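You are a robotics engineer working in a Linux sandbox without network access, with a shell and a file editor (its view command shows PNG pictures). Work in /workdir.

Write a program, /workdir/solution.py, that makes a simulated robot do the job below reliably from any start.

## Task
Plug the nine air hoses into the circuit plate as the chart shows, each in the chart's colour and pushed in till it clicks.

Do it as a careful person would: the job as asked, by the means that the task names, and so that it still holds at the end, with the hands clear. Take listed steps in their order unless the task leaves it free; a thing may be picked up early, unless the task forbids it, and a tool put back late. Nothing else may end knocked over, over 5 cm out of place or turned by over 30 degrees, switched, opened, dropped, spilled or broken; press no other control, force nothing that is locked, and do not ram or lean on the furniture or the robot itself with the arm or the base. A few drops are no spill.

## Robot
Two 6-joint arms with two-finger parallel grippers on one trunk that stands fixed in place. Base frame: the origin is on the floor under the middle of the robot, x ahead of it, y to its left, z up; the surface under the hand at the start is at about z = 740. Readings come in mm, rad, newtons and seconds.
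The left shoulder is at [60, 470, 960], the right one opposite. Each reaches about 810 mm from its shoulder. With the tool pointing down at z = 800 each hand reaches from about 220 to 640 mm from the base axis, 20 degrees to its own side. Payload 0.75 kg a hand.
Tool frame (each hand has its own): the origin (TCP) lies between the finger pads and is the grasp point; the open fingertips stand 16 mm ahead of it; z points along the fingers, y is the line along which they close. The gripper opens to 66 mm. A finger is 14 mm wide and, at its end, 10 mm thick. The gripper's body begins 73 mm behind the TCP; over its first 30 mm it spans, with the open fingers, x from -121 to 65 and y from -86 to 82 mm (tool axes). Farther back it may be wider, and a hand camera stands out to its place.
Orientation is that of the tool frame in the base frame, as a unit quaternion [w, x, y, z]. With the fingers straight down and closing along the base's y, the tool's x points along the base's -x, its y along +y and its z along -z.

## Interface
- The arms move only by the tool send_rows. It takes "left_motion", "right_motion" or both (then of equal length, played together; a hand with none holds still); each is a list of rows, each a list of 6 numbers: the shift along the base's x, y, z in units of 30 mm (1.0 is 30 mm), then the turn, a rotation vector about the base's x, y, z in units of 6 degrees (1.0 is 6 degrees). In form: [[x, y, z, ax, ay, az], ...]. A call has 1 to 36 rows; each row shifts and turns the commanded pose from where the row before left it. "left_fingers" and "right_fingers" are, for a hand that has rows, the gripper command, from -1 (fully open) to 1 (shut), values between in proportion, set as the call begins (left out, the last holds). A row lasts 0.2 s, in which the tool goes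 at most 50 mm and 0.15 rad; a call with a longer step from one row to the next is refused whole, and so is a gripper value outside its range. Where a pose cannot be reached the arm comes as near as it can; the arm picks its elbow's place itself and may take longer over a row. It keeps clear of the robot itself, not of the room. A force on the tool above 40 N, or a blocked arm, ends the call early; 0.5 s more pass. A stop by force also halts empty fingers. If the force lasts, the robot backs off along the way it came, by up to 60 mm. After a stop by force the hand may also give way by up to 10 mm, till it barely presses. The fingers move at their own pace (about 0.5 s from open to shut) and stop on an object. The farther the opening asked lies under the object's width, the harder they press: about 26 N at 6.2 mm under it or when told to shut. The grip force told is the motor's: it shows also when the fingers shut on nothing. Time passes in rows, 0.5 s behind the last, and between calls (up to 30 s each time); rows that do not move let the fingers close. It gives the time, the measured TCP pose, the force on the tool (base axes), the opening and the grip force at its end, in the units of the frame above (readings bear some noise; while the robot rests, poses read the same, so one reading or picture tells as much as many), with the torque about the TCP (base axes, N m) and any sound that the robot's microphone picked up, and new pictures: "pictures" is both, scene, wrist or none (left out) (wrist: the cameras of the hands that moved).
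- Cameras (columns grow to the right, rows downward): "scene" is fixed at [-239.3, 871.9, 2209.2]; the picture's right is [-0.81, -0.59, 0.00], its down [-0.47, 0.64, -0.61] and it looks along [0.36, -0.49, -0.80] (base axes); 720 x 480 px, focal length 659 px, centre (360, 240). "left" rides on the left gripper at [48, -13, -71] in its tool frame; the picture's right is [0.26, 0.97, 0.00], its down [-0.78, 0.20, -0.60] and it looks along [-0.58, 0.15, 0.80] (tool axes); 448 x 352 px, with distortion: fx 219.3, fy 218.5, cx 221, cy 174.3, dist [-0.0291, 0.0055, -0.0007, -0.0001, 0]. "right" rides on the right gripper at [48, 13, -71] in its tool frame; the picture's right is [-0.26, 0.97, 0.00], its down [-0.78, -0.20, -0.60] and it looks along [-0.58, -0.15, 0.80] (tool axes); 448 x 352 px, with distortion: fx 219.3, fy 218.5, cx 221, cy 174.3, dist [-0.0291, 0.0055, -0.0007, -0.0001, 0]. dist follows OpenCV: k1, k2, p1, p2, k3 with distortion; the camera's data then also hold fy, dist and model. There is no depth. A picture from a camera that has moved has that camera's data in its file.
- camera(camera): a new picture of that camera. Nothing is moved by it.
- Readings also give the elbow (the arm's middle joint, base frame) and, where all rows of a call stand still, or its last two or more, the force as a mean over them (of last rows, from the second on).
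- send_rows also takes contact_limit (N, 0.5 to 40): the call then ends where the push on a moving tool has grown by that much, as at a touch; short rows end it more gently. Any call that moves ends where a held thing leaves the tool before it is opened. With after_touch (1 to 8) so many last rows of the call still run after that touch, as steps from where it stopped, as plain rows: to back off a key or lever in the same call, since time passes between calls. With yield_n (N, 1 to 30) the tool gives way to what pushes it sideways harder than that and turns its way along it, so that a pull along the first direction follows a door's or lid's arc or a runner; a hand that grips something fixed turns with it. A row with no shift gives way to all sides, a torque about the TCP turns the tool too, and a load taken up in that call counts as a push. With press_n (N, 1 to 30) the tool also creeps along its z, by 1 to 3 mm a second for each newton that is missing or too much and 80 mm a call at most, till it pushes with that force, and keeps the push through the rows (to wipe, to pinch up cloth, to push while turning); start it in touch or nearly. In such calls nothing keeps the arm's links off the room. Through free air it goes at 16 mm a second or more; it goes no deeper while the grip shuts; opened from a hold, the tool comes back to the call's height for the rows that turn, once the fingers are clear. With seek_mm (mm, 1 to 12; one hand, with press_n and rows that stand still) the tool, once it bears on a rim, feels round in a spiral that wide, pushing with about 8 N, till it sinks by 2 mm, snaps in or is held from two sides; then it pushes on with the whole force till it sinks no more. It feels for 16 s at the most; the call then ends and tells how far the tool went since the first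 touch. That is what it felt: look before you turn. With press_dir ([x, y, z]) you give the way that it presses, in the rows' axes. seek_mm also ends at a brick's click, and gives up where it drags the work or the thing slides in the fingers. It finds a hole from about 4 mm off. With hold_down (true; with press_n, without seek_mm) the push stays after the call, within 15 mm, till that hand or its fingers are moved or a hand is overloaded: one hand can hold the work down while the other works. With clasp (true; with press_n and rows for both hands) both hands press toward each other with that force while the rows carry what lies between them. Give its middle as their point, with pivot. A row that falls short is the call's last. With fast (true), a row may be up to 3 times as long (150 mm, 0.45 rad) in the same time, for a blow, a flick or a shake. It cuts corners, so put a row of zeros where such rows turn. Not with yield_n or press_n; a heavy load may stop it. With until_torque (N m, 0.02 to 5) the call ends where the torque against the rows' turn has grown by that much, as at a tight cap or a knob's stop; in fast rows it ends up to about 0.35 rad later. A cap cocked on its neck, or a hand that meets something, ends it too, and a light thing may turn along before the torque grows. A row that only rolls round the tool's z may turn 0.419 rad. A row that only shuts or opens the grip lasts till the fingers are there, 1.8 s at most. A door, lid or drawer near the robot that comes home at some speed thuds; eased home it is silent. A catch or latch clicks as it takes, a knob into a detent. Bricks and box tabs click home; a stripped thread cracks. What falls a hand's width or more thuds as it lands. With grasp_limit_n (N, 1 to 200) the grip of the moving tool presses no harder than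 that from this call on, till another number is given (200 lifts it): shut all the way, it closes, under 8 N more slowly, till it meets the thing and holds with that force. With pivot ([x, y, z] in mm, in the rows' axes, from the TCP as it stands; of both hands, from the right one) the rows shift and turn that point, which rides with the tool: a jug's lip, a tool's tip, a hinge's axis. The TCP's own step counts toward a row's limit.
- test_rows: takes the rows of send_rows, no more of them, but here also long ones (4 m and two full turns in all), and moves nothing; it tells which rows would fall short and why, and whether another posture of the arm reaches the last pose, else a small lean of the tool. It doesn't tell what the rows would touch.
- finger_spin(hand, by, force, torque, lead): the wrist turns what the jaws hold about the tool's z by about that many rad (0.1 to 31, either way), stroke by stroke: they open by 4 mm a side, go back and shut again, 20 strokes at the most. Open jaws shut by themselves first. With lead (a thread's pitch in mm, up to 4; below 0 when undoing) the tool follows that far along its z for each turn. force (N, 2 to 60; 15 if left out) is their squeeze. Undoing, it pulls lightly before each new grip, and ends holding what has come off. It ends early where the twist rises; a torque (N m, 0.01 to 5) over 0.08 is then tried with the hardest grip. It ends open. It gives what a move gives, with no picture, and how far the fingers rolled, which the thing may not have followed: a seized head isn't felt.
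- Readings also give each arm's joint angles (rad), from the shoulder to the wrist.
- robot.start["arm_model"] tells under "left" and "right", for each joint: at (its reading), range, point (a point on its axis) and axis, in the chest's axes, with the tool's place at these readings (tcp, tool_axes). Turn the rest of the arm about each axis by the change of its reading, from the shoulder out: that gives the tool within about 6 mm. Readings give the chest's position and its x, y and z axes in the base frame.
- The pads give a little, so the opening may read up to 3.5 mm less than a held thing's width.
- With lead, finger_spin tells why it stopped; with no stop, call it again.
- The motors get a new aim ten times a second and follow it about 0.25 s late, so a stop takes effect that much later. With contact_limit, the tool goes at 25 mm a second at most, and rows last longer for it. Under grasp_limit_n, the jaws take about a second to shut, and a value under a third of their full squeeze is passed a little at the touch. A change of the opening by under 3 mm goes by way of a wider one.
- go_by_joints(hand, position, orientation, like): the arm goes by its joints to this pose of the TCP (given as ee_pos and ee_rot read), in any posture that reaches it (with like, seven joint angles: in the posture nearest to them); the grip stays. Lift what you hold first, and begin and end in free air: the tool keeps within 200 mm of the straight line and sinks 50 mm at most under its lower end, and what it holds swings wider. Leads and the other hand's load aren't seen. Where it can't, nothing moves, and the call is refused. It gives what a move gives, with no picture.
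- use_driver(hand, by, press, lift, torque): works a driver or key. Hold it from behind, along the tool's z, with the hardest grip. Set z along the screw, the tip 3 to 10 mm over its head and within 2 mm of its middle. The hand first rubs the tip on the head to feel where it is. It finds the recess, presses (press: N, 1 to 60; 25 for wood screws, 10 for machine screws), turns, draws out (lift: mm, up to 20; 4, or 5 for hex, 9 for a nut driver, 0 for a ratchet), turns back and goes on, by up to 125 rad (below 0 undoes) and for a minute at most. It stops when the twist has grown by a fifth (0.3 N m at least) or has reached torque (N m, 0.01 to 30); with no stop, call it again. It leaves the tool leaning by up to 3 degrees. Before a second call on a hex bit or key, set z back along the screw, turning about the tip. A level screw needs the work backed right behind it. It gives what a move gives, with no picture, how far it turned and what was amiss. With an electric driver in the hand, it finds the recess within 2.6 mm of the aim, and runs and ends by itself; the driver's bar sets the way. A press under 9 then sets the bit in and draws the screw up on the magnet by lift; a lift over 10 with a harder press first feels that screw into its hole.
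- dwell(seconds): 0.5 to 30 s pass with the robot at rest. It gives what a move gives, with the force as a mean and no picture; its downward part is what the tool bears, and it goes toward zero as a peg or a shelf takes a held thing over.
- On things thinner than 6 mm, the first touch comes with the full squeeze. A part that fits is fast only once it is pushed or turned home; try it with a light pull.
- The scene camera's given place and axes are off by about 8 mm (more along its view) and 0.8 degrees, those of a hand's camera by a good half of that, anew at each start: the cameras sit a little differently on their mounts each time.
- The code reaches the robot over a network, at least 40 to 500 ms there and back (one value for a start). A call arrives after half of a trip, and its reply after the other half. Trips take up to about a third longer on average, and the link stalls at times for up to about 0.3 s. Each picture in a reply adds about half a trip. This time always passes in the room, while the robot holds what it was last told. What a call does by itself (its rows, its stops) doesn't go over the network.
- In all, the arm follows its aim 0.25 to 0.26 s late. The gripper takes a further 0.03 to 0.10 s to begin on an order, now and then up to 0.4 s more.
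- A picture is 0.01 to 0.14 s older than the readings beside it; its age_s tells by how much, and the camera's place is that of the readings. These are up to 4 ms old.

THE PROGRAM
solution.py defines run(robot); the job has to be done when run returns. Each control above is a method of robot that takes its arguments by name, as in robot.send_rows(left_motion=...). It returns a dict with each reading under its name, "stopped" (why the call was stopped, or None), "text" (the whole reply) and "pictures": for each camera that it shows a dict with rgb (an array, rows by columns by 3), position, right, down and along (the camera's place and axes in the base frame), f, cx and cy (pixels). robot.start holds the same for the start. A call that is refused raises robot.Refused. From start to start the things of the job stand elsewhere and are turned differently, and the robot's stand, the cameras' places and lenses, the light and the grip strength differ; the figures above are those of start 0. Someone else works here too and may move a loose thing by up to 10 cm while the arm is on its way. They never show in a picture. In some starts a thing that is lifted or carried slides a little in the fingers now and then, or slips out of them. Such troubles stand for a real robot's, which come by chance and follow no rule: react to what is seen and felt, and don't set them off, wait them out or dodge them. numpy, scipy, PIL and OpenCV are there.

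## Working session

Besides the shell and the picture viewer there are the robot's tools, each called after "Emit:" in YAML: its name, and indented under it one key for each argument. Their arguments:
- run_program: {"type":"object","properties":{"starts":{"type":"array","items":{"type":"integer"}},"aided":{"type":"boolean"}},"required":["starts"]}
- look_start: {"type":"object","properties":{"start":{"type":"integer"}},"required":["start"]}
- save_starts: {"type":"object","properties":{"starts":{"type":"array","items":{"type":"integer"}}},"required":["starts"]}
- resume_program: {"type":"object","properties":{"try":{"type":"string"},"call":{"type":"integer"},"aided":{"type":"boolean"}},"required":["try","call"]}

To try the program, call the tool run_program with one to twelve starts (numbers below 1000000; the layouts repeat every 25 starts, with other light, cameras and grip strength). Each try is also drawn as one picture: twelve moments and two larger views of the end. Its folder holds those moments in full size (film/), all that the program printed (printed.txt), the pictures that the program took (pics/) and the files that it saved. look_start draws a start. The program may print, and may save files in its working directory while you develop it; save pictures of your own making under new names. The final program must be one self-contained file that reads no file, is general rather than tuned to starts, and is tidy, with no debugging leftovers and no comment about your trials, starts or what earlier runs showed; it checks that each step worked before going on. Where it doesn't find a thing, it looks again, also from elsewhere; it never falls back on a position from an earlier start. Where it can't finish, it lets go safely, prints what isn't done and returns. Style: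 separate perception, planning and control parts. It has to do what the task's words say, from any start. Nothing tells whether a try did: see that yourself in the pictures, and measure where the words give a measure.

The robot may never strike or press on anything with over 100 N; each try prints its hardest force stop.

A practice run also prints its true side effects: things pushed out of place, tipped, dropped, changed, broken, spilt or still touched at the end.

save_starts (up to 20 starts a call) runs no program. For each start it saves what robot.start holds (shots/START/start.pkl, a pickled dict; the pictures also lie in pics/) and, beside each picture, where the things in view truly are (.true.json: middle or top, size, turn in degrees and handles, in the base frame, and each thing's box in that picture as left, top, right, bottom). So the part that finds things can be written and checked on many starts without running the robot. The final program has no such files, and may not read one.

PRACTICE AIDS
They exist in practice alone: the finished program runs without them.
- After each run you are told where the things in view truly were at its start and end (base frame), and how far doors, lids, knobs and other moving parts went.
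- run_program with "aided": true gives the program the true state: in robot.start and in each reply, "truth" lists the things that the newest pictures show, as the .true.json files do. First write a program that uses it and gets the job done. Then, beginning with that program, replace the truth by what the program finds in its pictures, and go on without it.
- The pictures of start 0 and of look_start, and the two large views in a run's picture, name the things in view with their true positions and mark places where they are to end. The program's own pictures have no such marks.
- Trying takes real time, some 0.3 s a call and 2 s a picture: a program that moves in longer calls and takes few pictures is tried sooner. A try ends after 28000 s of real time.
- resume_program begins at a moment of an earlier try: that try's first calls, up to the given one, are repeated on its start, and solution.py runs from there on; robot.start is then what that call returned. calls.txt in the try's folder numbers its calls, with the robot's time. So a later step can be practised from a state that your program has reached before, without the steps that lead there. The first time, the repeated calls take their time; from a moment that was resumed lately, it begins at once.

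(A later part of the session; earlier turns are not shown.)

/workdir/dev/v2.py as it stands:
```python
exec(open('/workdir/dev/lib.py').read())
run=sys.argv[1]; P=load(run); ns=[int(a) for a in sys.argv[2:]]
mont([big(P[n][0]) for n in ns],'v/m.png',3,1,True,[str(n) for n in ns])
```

```bash
cd /workdir; awk '/^130 /,/^215 /' runs/034_start111/log.txt | grep -v camera | cut -c1-170
```

```text
130 send_rows t=309.0 left n=15 p=[330.8, 321.1, 1035.6] F=[4.2, -4.0, 1.1] w=26.6   {'head pan, tilt': [-0.164, 1.1]}
   # >> begin red ('V2', 'B1')
   # CHECKPOINT 130 130
   # >> find_hose
131 send_rows t=316.1 right n=10 p=[494.4, -443.5, 892.9] F=[-10.5, 0.0, -0.8] w=66.0 {'right_fingers': -1.0}  {'head pan, tilt': [-0.164, 1.1]}
133 send_rows t=319.2 right n=6 p=[421.3, -491.5, 894.6] F=[9.0, 0.4, -0.8] w=66.0 {'right_fingers': -1.0}  {'head pan, tilt': [-0.164, 1.1]}
135 send_rows t=322.9 right n=8 p=[404.6, -333.2, 892.3] F=[-6.0, -4.0, 0.8] w=66.0 {'right_fingers': -1.0}  {'head pan, tilt': [-0.164, 1.1]}
137 send_rows t=326.8 right n=8 p=[561.8, -382.1, 890.9] F=[-9.9, -2.1, 0.4] w=66.0 {'right_fingers': -1.0}  {'head pan, tilt': [-0.164, 1.1]}
139 send_rows t=330.8 right n=8 p=[381.8, -391.6, 891.5] F=[8.3, 1.5, -2.0] w=66.0 {'right_fingers': -1.0}  {'head pan, tilt': [-0.164, 1.1]}
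   # PICK 4.81 [ 360.4 -335.1  748.1] ax[-0.98  0.18 -0.01] q0.85 ang -90.7 right 54.0 False
   # >> pick right
141 send_rows t=334.7 right n=7 p=[364.0, -342.7, 807.9] F=[-6.7, -1.6, 1.4] w=28.0 {'right_fingers': 0.1515151515151515}  {'head pan, tilt': [-0.164, 1.1]}
143 send_rows t=337.8 right n=6 p=[366.7, -341.8, 771.9] F=[1.5, 0.3, 2.5] w=28.0   {'head pan, tilt': [-0.164, 1.1]}
   # >> settle right
145 send_rows t=340.2 right n=3 p=[363.5, -341.6, 762.3] F=[-5.8, -1.1, 3.1] w=28.0   {'head pan, tilt': [-0.164, 1.1]}
   # left [ 0.77 -0.69 -0.08  0.02  0.06 -0.35]
   # >> settle right
146 send_rows t=341.6 right n=2 p=[364.3, -341.5, 758.4] F=[-5.3, -0.7, 4.5] w=28.1   {'head pan, tilt': [-0.164, 1.1]}
147 send_rows t=343.0 right n=2 p=[363.8, -340.5, 757.2] F=[-3.0, 0.0, 7.6] w=27.9   {'head pan, tilt': [-0.164, 1.1]}
   # left [ 0.37 -1.73 -0.   -0.05 -0.2   0.16]
   # >> close right
148 send_rows t=349.5 right n=3 p=[364.0, -340.6, 757.2] F=[-2.2, 0.2, 9.2] w=17.0 {'right_fingers': 1.0}  {'head pan, tilt': [-0.164, 1.1]}
   # TROUBLE Setback: the fingers have missed the plug
   # >> regroup
149 dwell t=351.5  {'seconds': 1.0}  {'head pan, tilt': [-0.164, 1.1]}
150 send_rows t=353.4 right n=3 p=[364.3, -340.1, 757.2] F=[-3.7, 0.2, 8.5] w=26.6 {'right_fingers': 0.21212121212121215}  {'head pan, tilt': [-0.164, 1.1]}
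151 send_rows t=355.9 right n=7 p=[373.6, -343.8, 807.6] F=[0.3, -0.2, -3.6] w=25.9   {'head pan, tilt': [-0.164, 1.1]}
152 send_rows t=358.1 right n=6 p=[399.3, -349.0, 843.9] F=[-0.5, 0.3, -4.3] w=25.9   {'head pan, tilt': [-0.164, 1.1]}
153 send_rows t=361.7 right n=13 p=[332.7, -337.0, 1032.7] F=[4.7, 2.4, 3.0] w=25.9   {'head pan, tilt': [-0.164, 1.1]}
   # CHECKPOINT 153 153
   # >> find_hose
154 send_rows t=365.1 right n=11 p=[548.9, -332.4, 892.9] F=[-10.6, -2.0, -1.2] w=66.3 {'right_fingers': -1.0}  {'head pan, tilt': [-0.164, 1.1]}
156 send_rows t=368.9 right n=9 p=[564.5, -346.2, 892.2] F=[1.6, 1.1, 2.9] w=66.3 {'right_fingers': -1.0}  {'head pan, tilt': [-0.164, 1.1]}
158 send_rows t=372.5 right n=8 p=[382.7, -387.5, 891.3] F=[7.7, 1.8, -1.0] w=66.3 {'right_fingers': -1.0}  {'head pan, tilt': [-0.164, 1.1]}
160 send_rows t=375.8 right n=5 p=[407.6, -333.2, 891.3] F=[-6.5, -3.3, -0.8] w=66.3 {'right_fingers': -1.0}  {'head pan, tilt': [-0.164, 1.1]}
162 send_rows t=379.5 right n=7 p=[530.8, -415.5, 892.2] F=[-11.4, -0.8, -1.8] w=66.3 {'right_fingers': -1.0}  {'head pan, tilt': [-0.164, 1.1]}
164 send_rows t=382.9 right n=7 p=[587.4, -399.4, 889.5] F=[9.3, 0.8, -0.9] w=66.3 {'right_fingers': -1.0}  {'head pan, tilt': [-0.164, 1.1]}
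166 send_rows t=386.4 right n=7 p=[511.3, -530.1, 892.9] F=[13.0, -0.4, -2.1] w=66.3 {'right_fingers': -1.0}  {'head pan, tilt': [-0.164, 1.1]}
   # PICK 90.26 [ 360.9 -335.   748.2] ax[-0.98  0.21  0.  ] q0.88 ang -90.0 right 59.16 False
   # >> pick right
168 send_rows t=390.6 right n=12 p=[363.4, -342.1, 809.4] F=[8.0, 1.6, -3.9] w=27.7 {'right_fingers': 0.1515151515151515}  {'head pan, tilt': [-0.164, 1.1]}
170 send_rows t=394.1 right n=7 p=[362.9, -341.9, 772.4] F=[-4.9, -1.9, 3.1] w=27.7   {'head pan, tilt': [-0.164, 1.1]}
   # >> settle right
172 send_rows t=396.6 right n=3 p=[363.5, -343.3, 760.0] F=[-7.0, -1.5, 2.2] w=27.7   {'head pan, tilt': [-0.164, 1.1]}
   # left [-0.02  0.65  1.08  0.02  0.29  0.23]
   # >> settle right
173 send_rows t=398.0 right n=2 p=[363.8, -342.5, 757.1] F=[-7.8, -3.6, 5.7] w=28.1   {'head pan, tilt': [-0.164, 1.1]}
   # left [-0.33 -0.2  -1.01 -0.19 -0.29  0.15]
   # >> close right
174 send_rows t=404.5 right n=3 p=[364.7, -341.8, 757.5] F=[-4.1, -1.2, 5.0] w=16.9 {'right_fingers': 1.0}  {'head pan, tilt': [-0.164, 1.1]}
   # TROUBLE Setback: the fingers have missed the plug
   # >> regroup
175 dwell t=406.6  {'seconds': 1.0}  {'head pan, tilt': [-0.164, 1.1]}
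176 send_rows t=408.4 right n=3 p=[365.4, -341.4, 757.0] F=[1.1, -0.4, 5.2] w=26.3 {'right_fingers': 0.21212121212121215}  {'head pan, tilt': [-0.164, 1.1]}
177 send_rows t=410.8 right n=7 p=[374.0, -344.5, 808.8] F=[-1.2, 0.4, -4.5] w=25.6   {'head pan, tilt': [-0.164, 1.1]}
178 send_rows t=413.0 right n=6 p=[398.4, -350.7, 847.1] F=[-0.9, 0.4, -4.8] w=25.6   {'head pan, tilt': [-0.164, 1.1]}
179 send_rows t=416.4 right n=12 p=[332.2, -336.4, 1030.1] F=[5.2, 2.5, 2.6] w=25.6   {'head pan, tilt': [-0.164, 1.1]}
   # CHECKPOINT 179 179
   # >> find_hose
180 send_rows t=419.7 right n=11 p=[578.1, -329.2, 888.6] F=[-11.4, -2.1, -1.2] w=66.1 {'right_fingers': -1.0}  {'head pan, tilt': [-0.164, 1.1]}
182 send_rows t=423.8 right n=9 p=[381.1, -391.9, 894.0] F=[7.9, 1.9, -0.9] w=66.1 {'right_fingers': -1.0}  {'head pan, tilt': [-0.164, 1.1]}
184 send_rows t=427.4 right n=5 p=[380.0, -343.2, 892.2] F=[-4.3, -2.1, -0.9] w=66.1 {'right_fingers': -1.0}  {'head pan, tilt': [-0.164, 1.1]}
186 send_rows t=431.4 right n=8 p=[559.3, -400.6, 890.9] F=[-8.7, -1.6, 1.1] w=66.1 {'right_fingers': -1.0}  {'head pan, tilt': [-0.164, 1.1]}
188 send_rows t=434.7 right n=7 p=[532.1, -415.5, 893.1] F=[-12.1, -1.3, -0.8] w=66.1 {'right_fingers': -1.0}  {'head pan, tilt': [-0.164, 1.1]}
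190 send_rows t=437.9 right n=7 p=[442.7, -331.6, 891.7] F=[10.2, 3.2, 0.1] w=66.1 {'right_fingers': -1.0}  {'head pan, tilt': [-0.164, 1.1]}
   # PICK 87.13 [ 361.7 -336.   746.9] ax[-0.97  0.25  0.  ] q0.88 ang -89.7 right 90.0 False
   # >> pick right
192 send_rows t=442.0 right n=8 p=[360.6, -341.1, 806.8] F=[5.9, 2.1, -3.5] w=28.0 {'right_fingers': 0.1515151515151515}  {'head pan, tilt': [-0.164, 1.1]}
194 send_rows t=445.4 right n=7 p=[358.5, -340.5, 770.5] F=[-5.2, -1.3, 2.9] w=28.0   {'head pan, tilt': [-0.164, 1.1]}
   # >> settle right
196 send_rows t=447.8 right n=3 p=[358.8, -340.4, 761.0] F=[-4.5, -1.5, 1.5] w=28.0   {'head pan, tilt': [-0.164, 1.1]}
   # left [0.41 0.46 0.31 0.35 0.18 0.12]
   # >> settle right
197 send_rows t=449.2 right n=2 p=[360.9, -339.4, 756.2] F=[-2.9, -1.3, 2.9] w=28.0   {'head pan, tilt': [-0.164, 1.1]}
198 send_rows t=450.8 right n=3 p=[360.4, -340.3, 755.7] F=[4.5, 1.6, 3.5] w=27.9   {'head pan, tilt': [-0.164, 1.1]}
   # left [-1.38  0.5   0.55 -0.1   0.05  0.03]
   # >> close right
199 send_rows t=457.3 right n=3 p=[359.1, -340.9, 755.9] F=[1.3, 0.7, 5.3] w=16.9 {'right_fingers': 1.0}  {'head pan, tilt': [-0.164, 1.1]}
   # TROUBLE Setback: the fingers have missed the plug
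   # >> regroup
200 dwell t=459.4  {'seconds': 1.0}  {'head pan, tilt': [-0.164, 1.1]}
201 send_rows t=461.6 right n=3 p=[358.9, -341.2, 755.9] F=[1.2, 0.2, 6.4] w=25.6 {'right_fingers': 0.21212121212121215}  {'head pan, tilt': [-0.164, 1.1]}
202 send_rows t=463.8 right n=6 p=[360.7, -342.6, 800.1] F=[-1.1, -0.2, -5.8] w=25.6   {'head pan, tilt': [-0.164, 1.1]}
203 send_rows t=466.1 right n=6 p=[364.7, -346.6, 836.2] F=[0.0, 0.8, -5.2] w=25.6   {'head pan, tilt': [-0.164, 1.1]}
204 send_rows t=469.1 right n=10 p=[332.2, -337.1, 1029.2] F=[1.3, 0.0, -4.2] w=25.6   {'head pan, tilt': [-0.164, 1.1]}
   # CHECKPOINT 204 204
   # >> find_hose
205 send_rows t=472.6 right n=11 p=[548.7, -333.0, 893.5] F=[-14.9, -3.1, -1.6] w=66.2 {'right_fingers': -1.0}  {'head pan, tilt': [-0.164, 1.1]}
207 send_rows t=476.7 right n=8 p=[562.9, -349.8, 888.6] F=[12.0, 3.8, -0.3] w=66.2 {'right_fingers': -1.0}  {'head pan, tilt': [-0.164, 1.1]}
209 send_rows t=481.0 right n=8 p=[379.3, -383.6, 892.2] F=[8.2, 2.7, -1.2] w=66.2 {'right_fingers': -1.0}  {'head pan, tilt': [-0.164, 1.1]}
211 send_rows t=484.6 right n=5 p=[407.4, -339.7, 892.3] F=[-8.2, -2.6, -0.3] w=66.2 {'right_fingers': -1.0}  {'head pan, tilt': [-0.164, 1.1]}
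213 send_rows t=488.7 right n=8 p=[559.3, -405.9, 891.6] F=[-9.4, -0.3, -0.1] w=66.2 {'right_fingers': -1.0}  {'head pan, tilt': [-0.164, 1.1]}
215 send_rows t=492.1 right n=6 p=[592.0, -307.9, 890.7] F=[-13.8, -5.5, -1.2] w=66.2 {'right_fingers': -1.0}  {'head pan, tilt': [-0.164, 1.1]}
```

```bash
cd /workdir; export OMP_NUM_THREADS=1 OPENBLAS_NUM_THREADS=1; python3 dev/v2.py 034_start111 140 142 144 193 195 216; awk '/^215 /,/^260 /' runs/034_start111/log.txt | grep -E '#' | cut -c1-170; awk '/^505 /,/^537 /' runs/034_start108/log.txt | cut -c1-170
```

```text
   # PICK 81.02 [ 596.8 -343.6  746.6] ax[ 0.99  0.14 -0.05] q1.00 ang 93.2 right 54.0 False
   # >> pick right
   # >> settle right
   # left [ 0.21  0.13  0.57 -0.06  0.05 -0.55]
   # >> settle right
   # left [-1.12  0.24  0.44 -0.28 -0.38  0.21]
   # >> close right
   # expected [ 0.2 -0.1 11.6] ax[ 0.81 -0.    0.59] q1.00 ang 54.1 got [-1.1 -0.3 12.9] ax[ 0.84 -0.    0.54] q0.92 ang 57.1
   # >> lift right
   # CHECKPOINT 227 227
   # >> hand_over
   # hanging [ 417.8 -120.   981.6] ax[ 0.07 -0.12 -0.99] q0.94 ang 176.2
   # hanging [ 417.4 -119.4  982.2] ax[-0.05  0.01 -1.  ] q1.00 ang -177.3
   # hanging [ 417.4 -119.3  982.1] ax[-0.04 -0.01 -1.  ] q1.00 ang -177.8
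   # >> settle left
   # left [-0.34 -0.31  1.31  0.12 -0.03  0.01]
   # >> close left
   # expected [-0.8 -0.8  9.2] ax[0.81 0.01 0.59] q1.00 ang 53.7 got [-0.8 -0.4  9. ] ax[ 0.82 -0.02  0.57] q0.90 ang 55.3
   # CHECKPOINT 239 239
   # >> bring_first right ('B1', 'V2')
   # >> plug_in
   # held [-1.9  0.2 13.2] ax[ 0.84 -0.02  0.54] q0.69 ang 57.5 port True [ 0.01 -0.56  0.29]
   # above [-1.49 -0.42  3.91] for [-0.5 -0.   0. ]
   # landing [-0.2  -0.77 -1.64]
   # push 5 [ 0.58 -0.5  -3.77]
   # push 8 [ 0.57 -0.45 -7.29]
   # push 11 [ 0.79 -0.3  -9.  ]
   # SEATED B1 right 0 [-0.2  -0.77 -1.64] [ 0.31 -0.78 -9.  ]
   # >> let_go right
   # CHECKPOINT 253 253
   # >> bring_second left V2
   # >> plug_in
   # held [-1.2 -0.4  9. ] ax[ 0.82 -0.01  0.57] q0.96 ang 55.4 port True [ 0.02 -0.33 -0.11]
   # above [-0.81  0.01  4.87] for [-0.5  0.   0. ]
   # landing [-0.33 -0.19 -1.1 ]
505 send_rows t=1050.5 left n=3 p=[454.8, -112.9, 820.5] F=[-8.1, 12.9, 11.1] w=12.2   
   # push 8 [ 1.28 -1.88 -5.66]
506 send_rows t=1051.8 left n=3 p=[456.2, -114.2, 819.3] F=[-7.4, 13.5, 15.9] w=12.2   
   # push 11 [ 2.45 -3.17 -7.03]
507 send_rows t=1053.0 left n=2 p=[457.4, -115.5, 818.4] F=[-9.4, 15.9, 19.3] w=12.2   
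   # push 13 [ 3.57 -4.45 -7.99]
508 send_rows t=1054.2 left n=2 p=[458.5, -116.3, 817.9] F=[-9.0, 12.5, 20.3] w=12.2   
   # push 15 [ 4.63 -5.17 -8.57]
509 send_rows t=1058.5 left n=18 p=[460.6, -118.7, 816.6] F=[-8.9, 12.5, 23.2] w=12.2   
   # push 17 [  6.7   -7.29 -10.03]
510 send_rows t=1061.3 left n=10 p=[459.6, -116.8, 818.5] F=[0.6, -1.5, -7.2] w=12.2   
   # JAMMED
511 send_rows t=1062.7 left n=3 p=[460.1, -117.8, 821.9] F=[-7.8, 14.1, 2.0] w=12.2   
512 send_rows t=1064.0 left n=3 p=[461.2, -120.1, 826.3] F=[-4.3, 8.8, 1.1] w=26.4 {'left_fingers': 0.21212121212121215}  
513 send_rows t=1065.6 left n=3 p=[461.7, -119.9, 826.3] F=[-3.5, 5.0, 1.7] w=12.2 {'left_fingers': 1.0}  
514 send_rows t=1066.9 left n=3 p=[462.3, -120.2, 823.4] F=[-5.3, 9.8, 8.2] w=12.2   
   # push 5 [ 7.35 -8.25 -3.82]
515 send_rows t=1068.9 left n=6 p=[462.3, -118.9, 823.9] F=[3.1, -3.1, -8.1] w=12.2   
516 send_rows t=1070.3 left n=3 p=[464.1, -121.5, 835.7] F=[-0.3, -1.2, -4.6] w=12.2   
517 send_rows t=1071.8 left n=4 p=[453.1, -112.7, 840.2] F=[6.6, -13.7, -5.0] w=12.2   
518 send_rows t=1073.8 left n=6 p=[452.9, -112.3, 833.4] F=[-0.5, -0.6, 2.2] w=12.2   
519 send_rows t=1075.2 left n=3 p=[454.9, -114.4, 836.8] F=[-2.8, 9.2, 2.8] w=12.2   
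   # above [ 3.44 -1.62 10.68] for [-0.5 -0.5  0. ]
520 send_rows t=1076.8 left n=4 p=[454.2, -108.3, 822.5] F=[-0.4, -1.9, 1.9] w=12.2   
   # landing [-1.65  2.63 -3.77]
521 send_rows t=1077.9 left n=2 p=[453.5, -108.8, 817.6] F=[-7.8, 12.9, 4.5] w=12.2   
   # push 5 [-0.84  2.91 -8.98]
522 send_rows t=1079.3 left n=3 p=[454.4, -110.4, 817.4] F=[-8.0, 14.6, 13.1] w=12.2   
   # push 8 [-0.12  1.32 -9.3 ]
523 send_rows t=1083.8 left n=18 p=[458.4, -114.5, 816.9] F=[-5.2, 9.4, 14.7] w=12.1   
   # push 11 [ 3.81 -2.89 -9.93]
524 send_rows t=1088.2 left n=18 p=[461.4, -117.9, 815.6] F=[0.2, -0.2, 13.9] w=12.1   
   # push 13 [  6.74  -6.64 -11.28]
525 send_rows t=1090.5 left n=8 p=[459.2, -117.2, 817.9] F=[1.2, -1.5, -3.0] w=12.1   
   # JAMMED
526 send_rows t=1091.9 left n=3 p=[459.7, -119.4, 823.3] F=[-5.0, 7.9, 1.0] w=12.1   
527 send_rows t=1093.5 left n=3 p=[460.1, -119.7, 823.9] F=[-0.6, -1.3, 0.4] w=26.6 {'left_fingers': 0.21212121212121215}  
528 send_rows t=1095.1 left n=3 p=[460.4, -119.7, 823.9] F=[4.0, -6.7, -0.4] w=5.0 {'left_fingers': 1.0}  
529 send_rows t=1096.6 left n=4 p=[460.1, -121.1, 822.4] F=[-5.7, 7.3, 7.1] w=5.0   
   # push 5 [ 4.44 -9.42 -5.03]
530 send_rows t=1098.8 left n=7 p=[460.3, -120.4, 825.7] F=[0.2, -2.4, -5.6] w=5.0   
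531 send_rows t=1100.2 left n=3 p=[461.3, -125.2, 841.0] F=[1.1, -1.6, -5.4] w=5.0   
532 send_rows t=1101.7 left n=4 p=[448.1, -114.5, 841.1] F=[6.7, -13.0, -5.2] w=5.0   
533 send_rows t=1103.3 left n=4 p=[457.2, -113.6, 841.5] F=[-3.9, 9.6, 2.7] w=5.0   
534 send_rows t=1104.9 left n=4 p=[453.9, -112.6, 831.2] F=[0.6, 1.5, 2.0] w=5.0   
   # above [ 1.19 -0.98  4.97] for [-0.5 -0.5  0. ]
535 send_rows t=1106.2 left n=3 p=[451.3, -111.2, 822.6] F=[-1.9, 2.5, 4.2] w=5.0   
   # landing [-2.13 -1.81 -3.78]
536 send_rows t=1107.4 left n=2 p=[451.8, -113.7, 822.6] F=[-5.1, 8.6, 5.2] w=5.0   
   # push 5 [-2.52 -2.61 -3.91]
537 send_rows t=1111.7 left n=18 p=[456.6, -115.8, 821.5] F=[-2.1, 5.7, 8.0] w=5.1   
```

View /workdir/v/m.png

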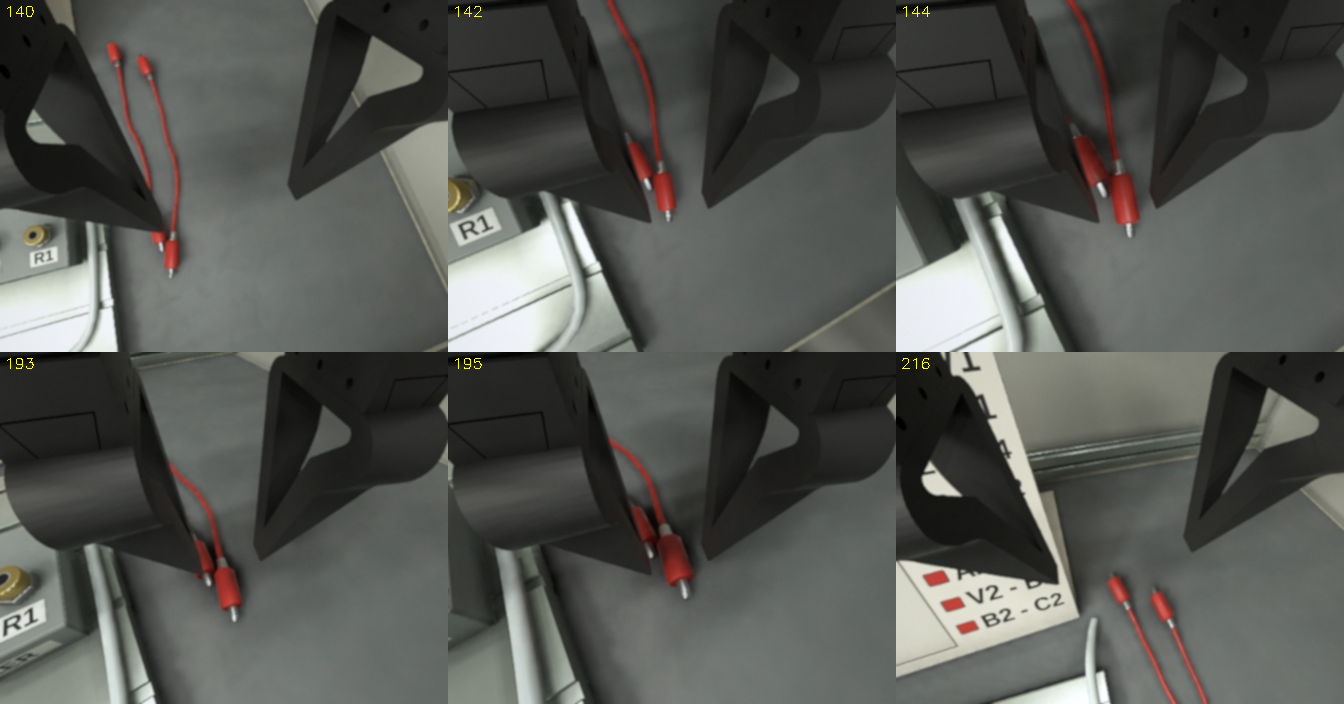

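```bash
cd /workdir; awk '/^488 /,/^505 /' runs/034_start108/log.txt | cut -c1-170; grep -c JAMMED runs/03[1-4]*/log.txt; grep -B12 JAMMED runs/034_start1{00,01,03,04,05,06,07,09,11,12}/log.txt | grep -E 'push|JAM' | cut -c1-100
```

```text
488 camera {'camera': 'right'}
   # hanging [424.4 104.3 973.2] ax[ 0.04 -0.03 -1.  ] q1.00 ang 177.8
489 send_rows t=1017.1 right n=7 p=[423.8, 93.2, 974.5] F=[-7.0, -7.9, -1.7] w=65.8   
490 camera {'camera': 'right'}
   # hanging [425.1 106.6 972.5] ax[-0.01 -0.05 -1.  ] q0.88 ang -179.3
   # >> settle right
491 send_rows t=1019.0 right n=2 p=[422.4, 95.9, 974.0] F=[-7.8, -9.0, -2.1] w=65.8   
492 send_rows t=1020.1 right n=2 p=[425.9, 94.1, 973.6] F=[-7.3, -9.0, -1.4] w=65.8   
   # left [-0.7   0.72  0.31 -0.11 -0.44 -0.06]
   # >> close right
493 send_rows t=1021.9 right n=3 p=[425.8, 94.4, 974.0] F=[-0.7, 0.2, 1.1] w=12.4 {'right_fingers': 1.0}  
494 camera {'camera': 'right'}
   # expected [1.4 0.6 9.9] ax[ 0.81 -0.    0.58] q0.88 ang 54.3 got [1.2 0.4 9.3] ax[ 0.81 -0.    0.59] q0.69 ang 54.1
495 send_rows t=1024.7 left n=6 p=[380.5, 157.2, 1158.5] F=[7.8, -7.6, 6.8] w=12.2   
   # CHECKPOINT 495 495
   # >> bring_first left ('V1', 'P2')
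496 send_rows t=1037.4 left n=25 p=[452.7, -114.3, 917.2] F=[0.1, -2.1, 1.5] w=12.2 right n=25 p=[460.8, -185.5, 991.1] F=[2.5, 0.7, 2.4] w=12.4   
497 send_rows t=1039.6 left n=7 p=[454.3, -112.1, 864.6] F=[0.4, -2.1, 2.2] w=12.2 right n=7 p=[460.0, -187.0, 938.7] F=[0.8, 0.1, 2.4] w=12.4   
   # >> plug_in
498 send_rows t=1041.5 left n=5 p=[454.3, -112.0, 844.8] F=[-1.6, 4.5, 1.8] w=12.2   
499 camera {'camera': 'left'}
   # held [-0.1  0.1 13.8] ax[0.78 0.02 0.63] q0.96 ang 51.1 port True [ 0.1  -0.06  0.18]
500 send_rows t=1043.5 left n=3 p=[448.6, -110.6, 829.0] F=[-2.5, 6.2, 1.8] w=12.2   
501 send_rows t=1045.1 left n=4 p=[458.1, -114.1, 838.6] F=[-3.1, 5.1, 3.3] w=12.2   
502 send_rows t=1046.2 left n=2 p=[454.3, -110.3, 828.7] F=[2.2, -6.3, -3.5] w=12.2   
   # above [0.65 1.35 2.85] for [-0.5  0.   0. ]
503 send_rows t=1048.0 left n=5 p=[453.3, -109.3, 824.5] F=[1.1, -2.0, 3.5] w=12.2   
   # landing [-0.88  1.32 -1.36]
504 send_rows t=1049.1 left n=2 p=[453.3, -111.3, 822.8] F=[-6.1, 11.1, 6.9] w=12.2   
   # push 5 [ 0.01 -0.21 -3.2 ]
505 send_rows t=1050.5 left n=3 p=[454.8, -112.9, 820.5] F=[-8.1, 12.9, 11.1] w=12.2   
runs/031_start85/log.txt:0
runs/031_start88/log.txt:0
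runs/031_start89/log.txt:0
runs/031_start90/log.txt:0
runs/031_start91/log.txt:0
runs/031_start92/log.txt:0
runs/031_start94/log.txt:0
runs/031_start95/log.txt:0
runs/031_start96/log.txt:0
runs/031_start97/log.txt:0
runs/031_start98/log.txt:0
runs/031_start99/log.txt:0
runs/032_start91/log.txt:0
runs/033_start97/log.txt:1
runs/034_start100/log.txt:0
runs/034_start101/log.txt:0
runs/034_start103/log.txt:0
runs/034_start104/log.txt:1
runs/034_start105/log.txt:0
runs/034_start106/log.txt:1
runs/034_start107/log.txt:0
runs/034_start108/log.txt:4
runs/034_start109/log.txt:0
runs/034_start111/log.txt:0
runs/034_start112/log.txt:0
runs/034_start118/log.txt:1
runs/034_start104/log.txt-   # push 8 [ 2.46 -3.17 -4.67]
runs/034_start104/log.txt-   # push 11 [ 2.55 -3.18 -5.47]
runs/034_start104/log.txt-   # push 13 [ 2.53 -3.15 -5.66]
runs/034_start104/log.txt-   # push 15 [ 2.22 -3.16 -5.96]
runs/034_start104/log.txt-   # push 17 [ 2.18 -3.2  -6.24]
runs/034_start104/log.txt-   # push 17 [ 2.05 -2.93 -6.41]
runs/034_start104/log.txt:   # JAMMED
runs/034_start106/log.txt-   # push 5 [-0.05  0.47 -4.08]
runs/034_start106/log.txt-   # push 8 [ -0.48   1.78 -13.16]
runs/034_start106/log.txt:   # JAMMED
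```

```bash
cd /workdir; cat dev/t82.py dev/t84.py; grep -h TROUBLE runs/03[14]*/log.txt | cut -c1-90 | sort | uniq -c | sort -rn
```

```text
import re,glob,collections,numpy as np
tot=collections.Counter(); att=collections.Counter()
for f in sorted(glob.glob('runs/02[037]_*/log.txt')+glob.glob('runs/03*_*/log.txt')):
    L=open(f).read().split('\n'); cur=[]; after=[]
    i=0
    while i<len(L):
        l=L[i]
        if '# landing' in l:
            cur=[]; j=i+1; snap=False; pulls=[]
            while j<len(L) and not any(k in L[j] for k in('# landing','# SEATED','# TROUBLE','# above','# held')):
                if '# push' in L[j]:
                    m=re.search(r'push (\d+) \[(.*?)\]',L[j]); cur.append((int(m[1]),np.fromstring(m[2],sep=' '))); pulls=[]
                elif 'send_rows' in L[j]:
                    m=re.findall(r'F=\[(.*?)\]',L[j]); pulls.append(eval(m[0])[2])
                j+=1
            ok=j<len(L) and 'SEATED' in L[j]
            if ok: tot['ok%d'%len(cur)]+=1; att[int(L[j].split()[4])]+=1
            else:
                d=min([c[1][2] for c in cur] or [0])
                tot['rim' if d>-3 else 'deep']+=1
                if d<-3: print(f[5:17],L[i-1].split()[0],' '.join(f'{c[0]}:{c[1][2]:.1f}/{np.hypot(*c[1][:2]):.0f}' for c in cur),'pull',pulls[:3])
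        i+=1
print(sorted(tot.items()),sorted(att.items()))
import re,glob
for f in sorted(glob.glob('runs/02[37]_*/log.txt')+glob.glob('runs/03[14]_*/log.txt')):
    L=open(f).read().split('\n'); got={}; n=0; step=''; slips=[]; ret=0; hose=''; anch=0
    for i,l in enumerate(L):
        m=re.match(r'(\d+) ',l)
        if m: n=int(m[1])
        if '>> begin' in l: hose=l.split('begin')[1]; anch=0
        if 'SEATED' in l: anch=1
        if '>> close' in l: hand=l.split()[-1]
        if '# expected' in l: got[hand]=l.split('got')[1]
        if '# >>' in l and not re.search('settle|close|regroup|plug_in',l): step=l.split('>>')[1].strip()
        if 'has shifted' in l:
            h=re.search("'(left|right)'",L[i-2])[1]
            print(f[5:17],n,'SHIFT',step[:34],'| got',re.sub(r'ax\[.*?\]','',got[h]),'| now',re.sub(r'ax\[.*?\]','',L[i-1].split('held')[1].split('port')[0]))
        if 'left the tool' in l and 'TROUBLE' not in l: print(f[5:17],n,'LOST',step[:30],'anchored' if anch else '')
        if "'pop'" in l: print(f[5:17],n,'POP',step[:30])
     12    # TROUBLE Setback: the plug is not where it was
     10    # TROUBLE Setback: the plug has shifted in the fingers
      6    # TROUBLE Setback: the hose lies out of reach
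      6    # TROUBLE Setback: the fingers have missed the plug
      2    # TROUBLE Setback: the plug does not click into S2
      2    # TROUBLE Setback: a move has failed: the way is out of reach
      2    # TROUBLE Setback: a move has failed: stopped in row 6 (right hand): the force on the t
      1    # TROUBLE Setback: the plug does not click into V4
      1    # TROUBLE Setback: no way found to take the loose yellow hose
      1    # TROUBLE Setback: a move has failed: stopped in row 8 (left hand): the held thing left
      1    # TROUBLE Setback: a move has failed: stopped in row 25 (right hand): the force on the 
      1    # TROUBLE Setback: a move has failed: stopped in row 11 (left hand): the held thing lef
      1    # TROUBLE Setback: a move has failed: stopped in row 10 (right hand): the held thing le
```

```bash
cd /workdir; for r in 104 106; do echo == $r; grep -B26 -A26 JAMMED runs/034_start$r/log.txt | cut -c1-130; done
```

```text
== 104
312 send_rows t=658.5 left n=17 p=[417.6, -176.2, 950.6] F=[-7.6, 12.9, -1.4] w=2.9 right n=17 p=[454.2, -250.5, 913.0] F=[-7.9, -
313 send_rows t=660.7 left n=7 p=[423.5, -184.7, 899.2] F=[-5.6, 8.1, 1.4] w=2.9 right n=7 p=[455.1, -250.2, 860.0] F=[0.7, 0.0, 2
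   # >> plug_in
314 send_rows t=662.5 right n=5 p=[453.7, -249.8, 841.4] F=[1.2, 0.1, 2.5] w=12.3   
315 camera {'camera': 'right'}
   # held [3.3 0.5 4.7] ax[0.78 0.   0.63] q0.62 ang 51.3 port True [-0.47 -0.88 -0.11]
316 send_rows t=664.7 right n=3 p=[452.6, -249.9, 831.5] F=[-6.9, -1.9, 2.9] w=12.3   
317 send_rows t=665.9 right n=2 p=[453.8, -249.1, 827.2] F=[-7.0, -2.9, 2.1] w=12.3   
   # above [-1.55 -0.82  3.82] for [-0.5 -0.   0. ]
318 send_rows t=667.4 right n=3 p=[454.0, -249.5, 822.1] F=[-1.0, -0.6, 6.8] w=12.3   
   # landing [-1.97 -0.87 -1.25]
319 send_rows t=668.6 right n=2 p=[454.8, -252.0, 819.6] F=[-6.5, -4.4, 10.2] w=12.2   
   # push 5 [ 2.54 -3.4  -3.76]
320 send_rows t=669.7 right n=2 p=[454.9, -251.7, 818.7] F=[-6.8, -2.4, 15.2] w=12.2   
   # push 8 [ 2.46 -3.17 -4.67]
321 send_rows t=670.9 right n=2 p=[455.2, -251.8, 817.9] F=[-5.4, -3.3, 18.8] w=12.2   
   # push 11 [ 2.55 -3.18 -5.47]
322 send_rows t=672.1 right n=2 p=[455.4, -251.9, 817.7] F=[-5.2, -4.3, 21.9] w=12.2   
   # push 13 [ 2.53 -3.15 -5.66]
323 send_rows t=675.5 right n=13 p=[455.6, -252.1, 817.4] F=[1.5, -1.8, 21.3] w=12.2   
   # push 15 [ 2.22 -3.16 -5.96]
324 send_rows t=679.0 right n=13 p=[456.0, -252.4, 817.1] F=[-0.7, -1.9, 23.4] w=12.2   
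   # push 17 [ 2.18 -3.2  -6.24]
325 send_rows t=682.4 right n=13 p=[456.4, -252.4, 816.9] F=[-1.5, -2.0, 23.6] w=12.2   
   # push 17 [ 2.05 -2.93 -6.41]
326 send_rows t=684.6 right n=7 p=[456.1, -252.3, 817.3] F=[3.8, 2.1, -7.3] w=12.2   
   # JAMMED
327 send_rows t=686.0 right n=3 p=[456.4, -252.6, 817.8] F=[-3.0, -1.2, 0.4] w=12.2   
328 send_rows t=687.6 right n=3 p=[456.9, -252.4, 818.2] F=[-5.5, -0.9, 0.3] w=26.3 {'right_fingers': 0.21212121212121215}  
329 send_rows t=689.1 right n=3 p=[456.9, -252.5, 818.3] F=[-1.9, -1.2, 0.9] w=12.8 {'right_fingers': 1.0}  
330 send_rows t=690.5 right n=3 p=[457.0, -252.7, 818.0] F=[-9.0, -2.8, 11.6] w=12.8   
   # push 5 [ 2.48 -3.19 -5.31]
331 send_rows t=694.1 right n=14 p=[457.5, -252.8, 817.4] F=[-0.8, -1.5, 15.0] w=12.8   
   # push 8 [ 2.4  -3.13 -5.84]
332 send_rows t=697.7 right n=13 p=[457.9, -253.1, 817.1] F=[-4.4, -2.5, 17.4] w=12.8   
   # push 11 [ 2.27 -3.17 -6.09]
333 send_rows t=701.1 right n=13 p=[458.1, -253.3, 816.6] F=[-4.4, -2.9, 19.6] w=12.8   
   # push 13 [ 1.92 -3.12 -6.53]
334 send_rows t=704.5 right n=13 p=[458.6, -253.6, 816.3] F=[-0.7, -1.9, 22.1] w=12.8   
   # push 15 [ 1.74 -3.09 -6.72]
335 send_rows t=708.1 right n=14 p=[459.7, -254.0, 816.0] F=[-11.3, -3.9, 25.9] w=12.8   
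   # push 17 [ 2.25 -3.24 -6.91]
336 send_rows t=711.5 right n=13 p=[460.2, -254.2, 815.7] F=[-9.9, -4.5, 25.9] w=12.8   
   # push 17 [ 2.08 -3.26 -7.09]
337 send_rows t=713.5 right n=6 p=[459.8, -254.0, 815.9] F=[3.7, 0.6, -11.0] w=12.8   
338 send_rows t=714.6 right n=2 p=[459.7, -254.1, 816.1] F=[1.2, 0.7, -10.9] w=12.8   
339 send_rows t=718.0 right n=13 p=[461.5, -253.2, 824.4] F=[-0.5, -1.2, -2.9] w=12.8   
340 send_rows t=721.8 right n=14 p=[464.7, -250.0, 839.2] F=[1.2, -0.2, -3.9] w=12.8   
341 send_rows t=723.6 right n=5 p=[454.1, -251.0, 833.4] F=[9.9, 2.0, -4.4] w=12.8   
342 send_rows t=724.8 right n=2 p=[453.2, -248.3, 828.0] F=[10.3, 1.8, -3.7] w=12.8   
   # above [-0.31 -0.78  4.65] for [0. 0. 0.]
343 send_rows t=726.4 right n=4 p=[452.3, -248.5, 822.2] F=[-6.3, -3.0, 10.4] w=12.7   
   # landing [ 0.31  0.06 -1.17]
== 106
   # push 8 [-0.25 -0.05 -5.59]
388 send_rows t=749.1 right n=2 p=[352.6, -70.8, 807.3] F=[-1.5, -4.2, 14.9] w=12.5   {'heard': 'snap'}
   # push 11 [ 0.12 -0.15 -9.69]
   # SEATED V1 right 0 [-0.37 -0.1  -1.54] [ 0.17 -0.1  -9.69]
389 send_rows t=750.5 right n=4 p=[352.5, -70.7, 807.4] F=[-1.0, -0.6, 1.7] w=12.5   
   # >> let_go right
390 send_rows t=751.9 right n=3 p=[352.3, -70.8, 807.2] F=[-1.1, -2.0, 0.0] w=26.5 {'right_fingers': 0.21212121212121215}  
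391 send_rows t=753.9 right n=7 p=[307.0, -54.7, 838.6] F=[0.0, -0.1, -3.7] w=26.5   
392 send_rows t=758.3 right n=16 p=[328.7, -325.9, 1029.6] F=[5.4, 1.9, 2.1] w=26.5   
   # CHECKPOINT 392 392
   # >> bring_second left P2
393 send_rows t=766.8 left n=33 p=[307.2, -61.7, 907.6] F=[-4.1, 5.3, 3.8] w=12.5   
   # >> plug_in
394 send_rows t=769.1 left n=9 p=[307.2, -60.2, 841.9] F=[-0.2, -1.8, 2.5] w=12.5   
395 camera {'camera': 'left'}
   # held [-0.1 -0.1 12.2] ax[0.81 0.01 0.59] q0.67 ang 54.0 port True [-0.92 -0.63  0.7 ]
396 send_rows t=770.5 left n=2 p=[305.8, -59.6, 833.0] F=[-3.1, 4.9, 3.8] w=12.5   
397 send_rows t=771.5 left n=2 p=[306.5, -59.8, 827.9] F=[-3.6, 4.4, 3.4] w=12.5   
   # above [-0.11  0.57  3.94] for [-0.5  0.   0. ]
398 send_rows t=772.7 left n=3 p=[306.2, -59.5, 821.8] F=[-3.8, 7.4, 7.2] w=12.0   
   # landing [-0.54  0.06 -2.1 ]
399 send_rows t=773.9 left n=3 p=[306.3, -59.6, 819.8] F=[-3.7, 7.4, 10.6] w=12.0   
   # push 5 [-0.05  0.47 -4.08]
400 send_rows t=775.1 left n=3 p=[305.9, -58.6, 810.7] F=[-0.4, 0.5, 5.5] w=11.9   
   # push 8 [ -0.48   1.78 -13.16]
401 send_rows t=776.9 left n=6 p=[305.7, -58.4, 811.1] F=[7.1, -13.2, -15.8] w=12.6   
   # JAMMED
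402 send_rows t=778.2 left n=4 p=[305.6, -58.6, 811.2] F=[0.8, -2.7, -4.6] w=12.6   
403 send_rows t=779.6 left n=3 p=[306.1, -59.1, 811.9] F=[-0.9, 1.0, -1.3] w=26.3 {'left_fingers': 0.21212121212121215}  
404 send_rows t=781.0 left n=3 p=[305.9, -59.1, 811.8] F=[0.4, -0.1, 0.1] w=12.4 {'left_fingers': 1.0}  
405 send_rows t=782.4 left n=4 p=[305.8, -59.4, 810.0] F=[-4.7, 11.8, 12.2] w=12.4   {'heard': 'snap'}
   # push 5 [ -0.24   1.07 -13.89]
   # SEATED P2 left 0 [-0.54  0.06 -2.1 ] [ -1.08  -0.15 -13.89]
406 send_rows t=783.8 left n=4 p=[305.8, -59.4, 810.0] F=[-2.3, 7.0, 2.3] w=12.4   
   # >> let_go left
407 send_rows t=785.1 left n=3 p=[307.4, -59.2, 810.0] F=[0.7, -0.6, -1.0] w=26.5 {'left_fingers': 0.21212121212121215}  
408 send_rows t=787.2 left n=7 p=[303.8, -12.8, 847.1] F=[4.0, -6.8, -5.0] w=26.5   
409 send_rows t=791.6 left n=19 p=[329.0, 331.0, 1035.5] F=[4.9, -3.0, 1.8] w=26.5   
   # >> begin yellow ('S2', 'V14')
   # CHECKPOINT 409 409
   # >> find_hose
410 send_rows t=802.8 left n=10 p=[466.9, 189.6, 893.7] F=[-7.5, 6.2, -0.4] w=66.0 {'left_fingers': -1.0}  
411 camera {'camera': 'left'}
412 send_rows t=805.7 left n=8 p=[284.2, 186.9, 897.5] F=[5.5, -4.8, -2.4] w=66.0 {'left_fingers': -1.0}  
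413 camera {'camera': 'left'}
   # PICK 1.78 [261.7 186.9 744.7] ax[-1.   -0.    0.04] q1.00 ang -88.0 left 54.0 False
   # >> pick left
414 send_rows t=808.4 left n=6 p=[269.3, 184.2, 809.8] F=[-4.9, 3.9, 1.7] w=28.1 {'left_fingers': 0.1515151515151515}  
415 camera {'camera': 'left'}
416 send_rows t=810.5 left n=6 p=[268.5, 184.4, 775.1] F=[-4.3, 3.6, 3.3] w=28.1   
417 camera {'camera': 'left'}
   # >> settle left
418 send_rows t=812.0 left n=3 p=[268.2, 181.4, 765.6] F=[-3.4, 3.3, 3.0] w=28.1   
```

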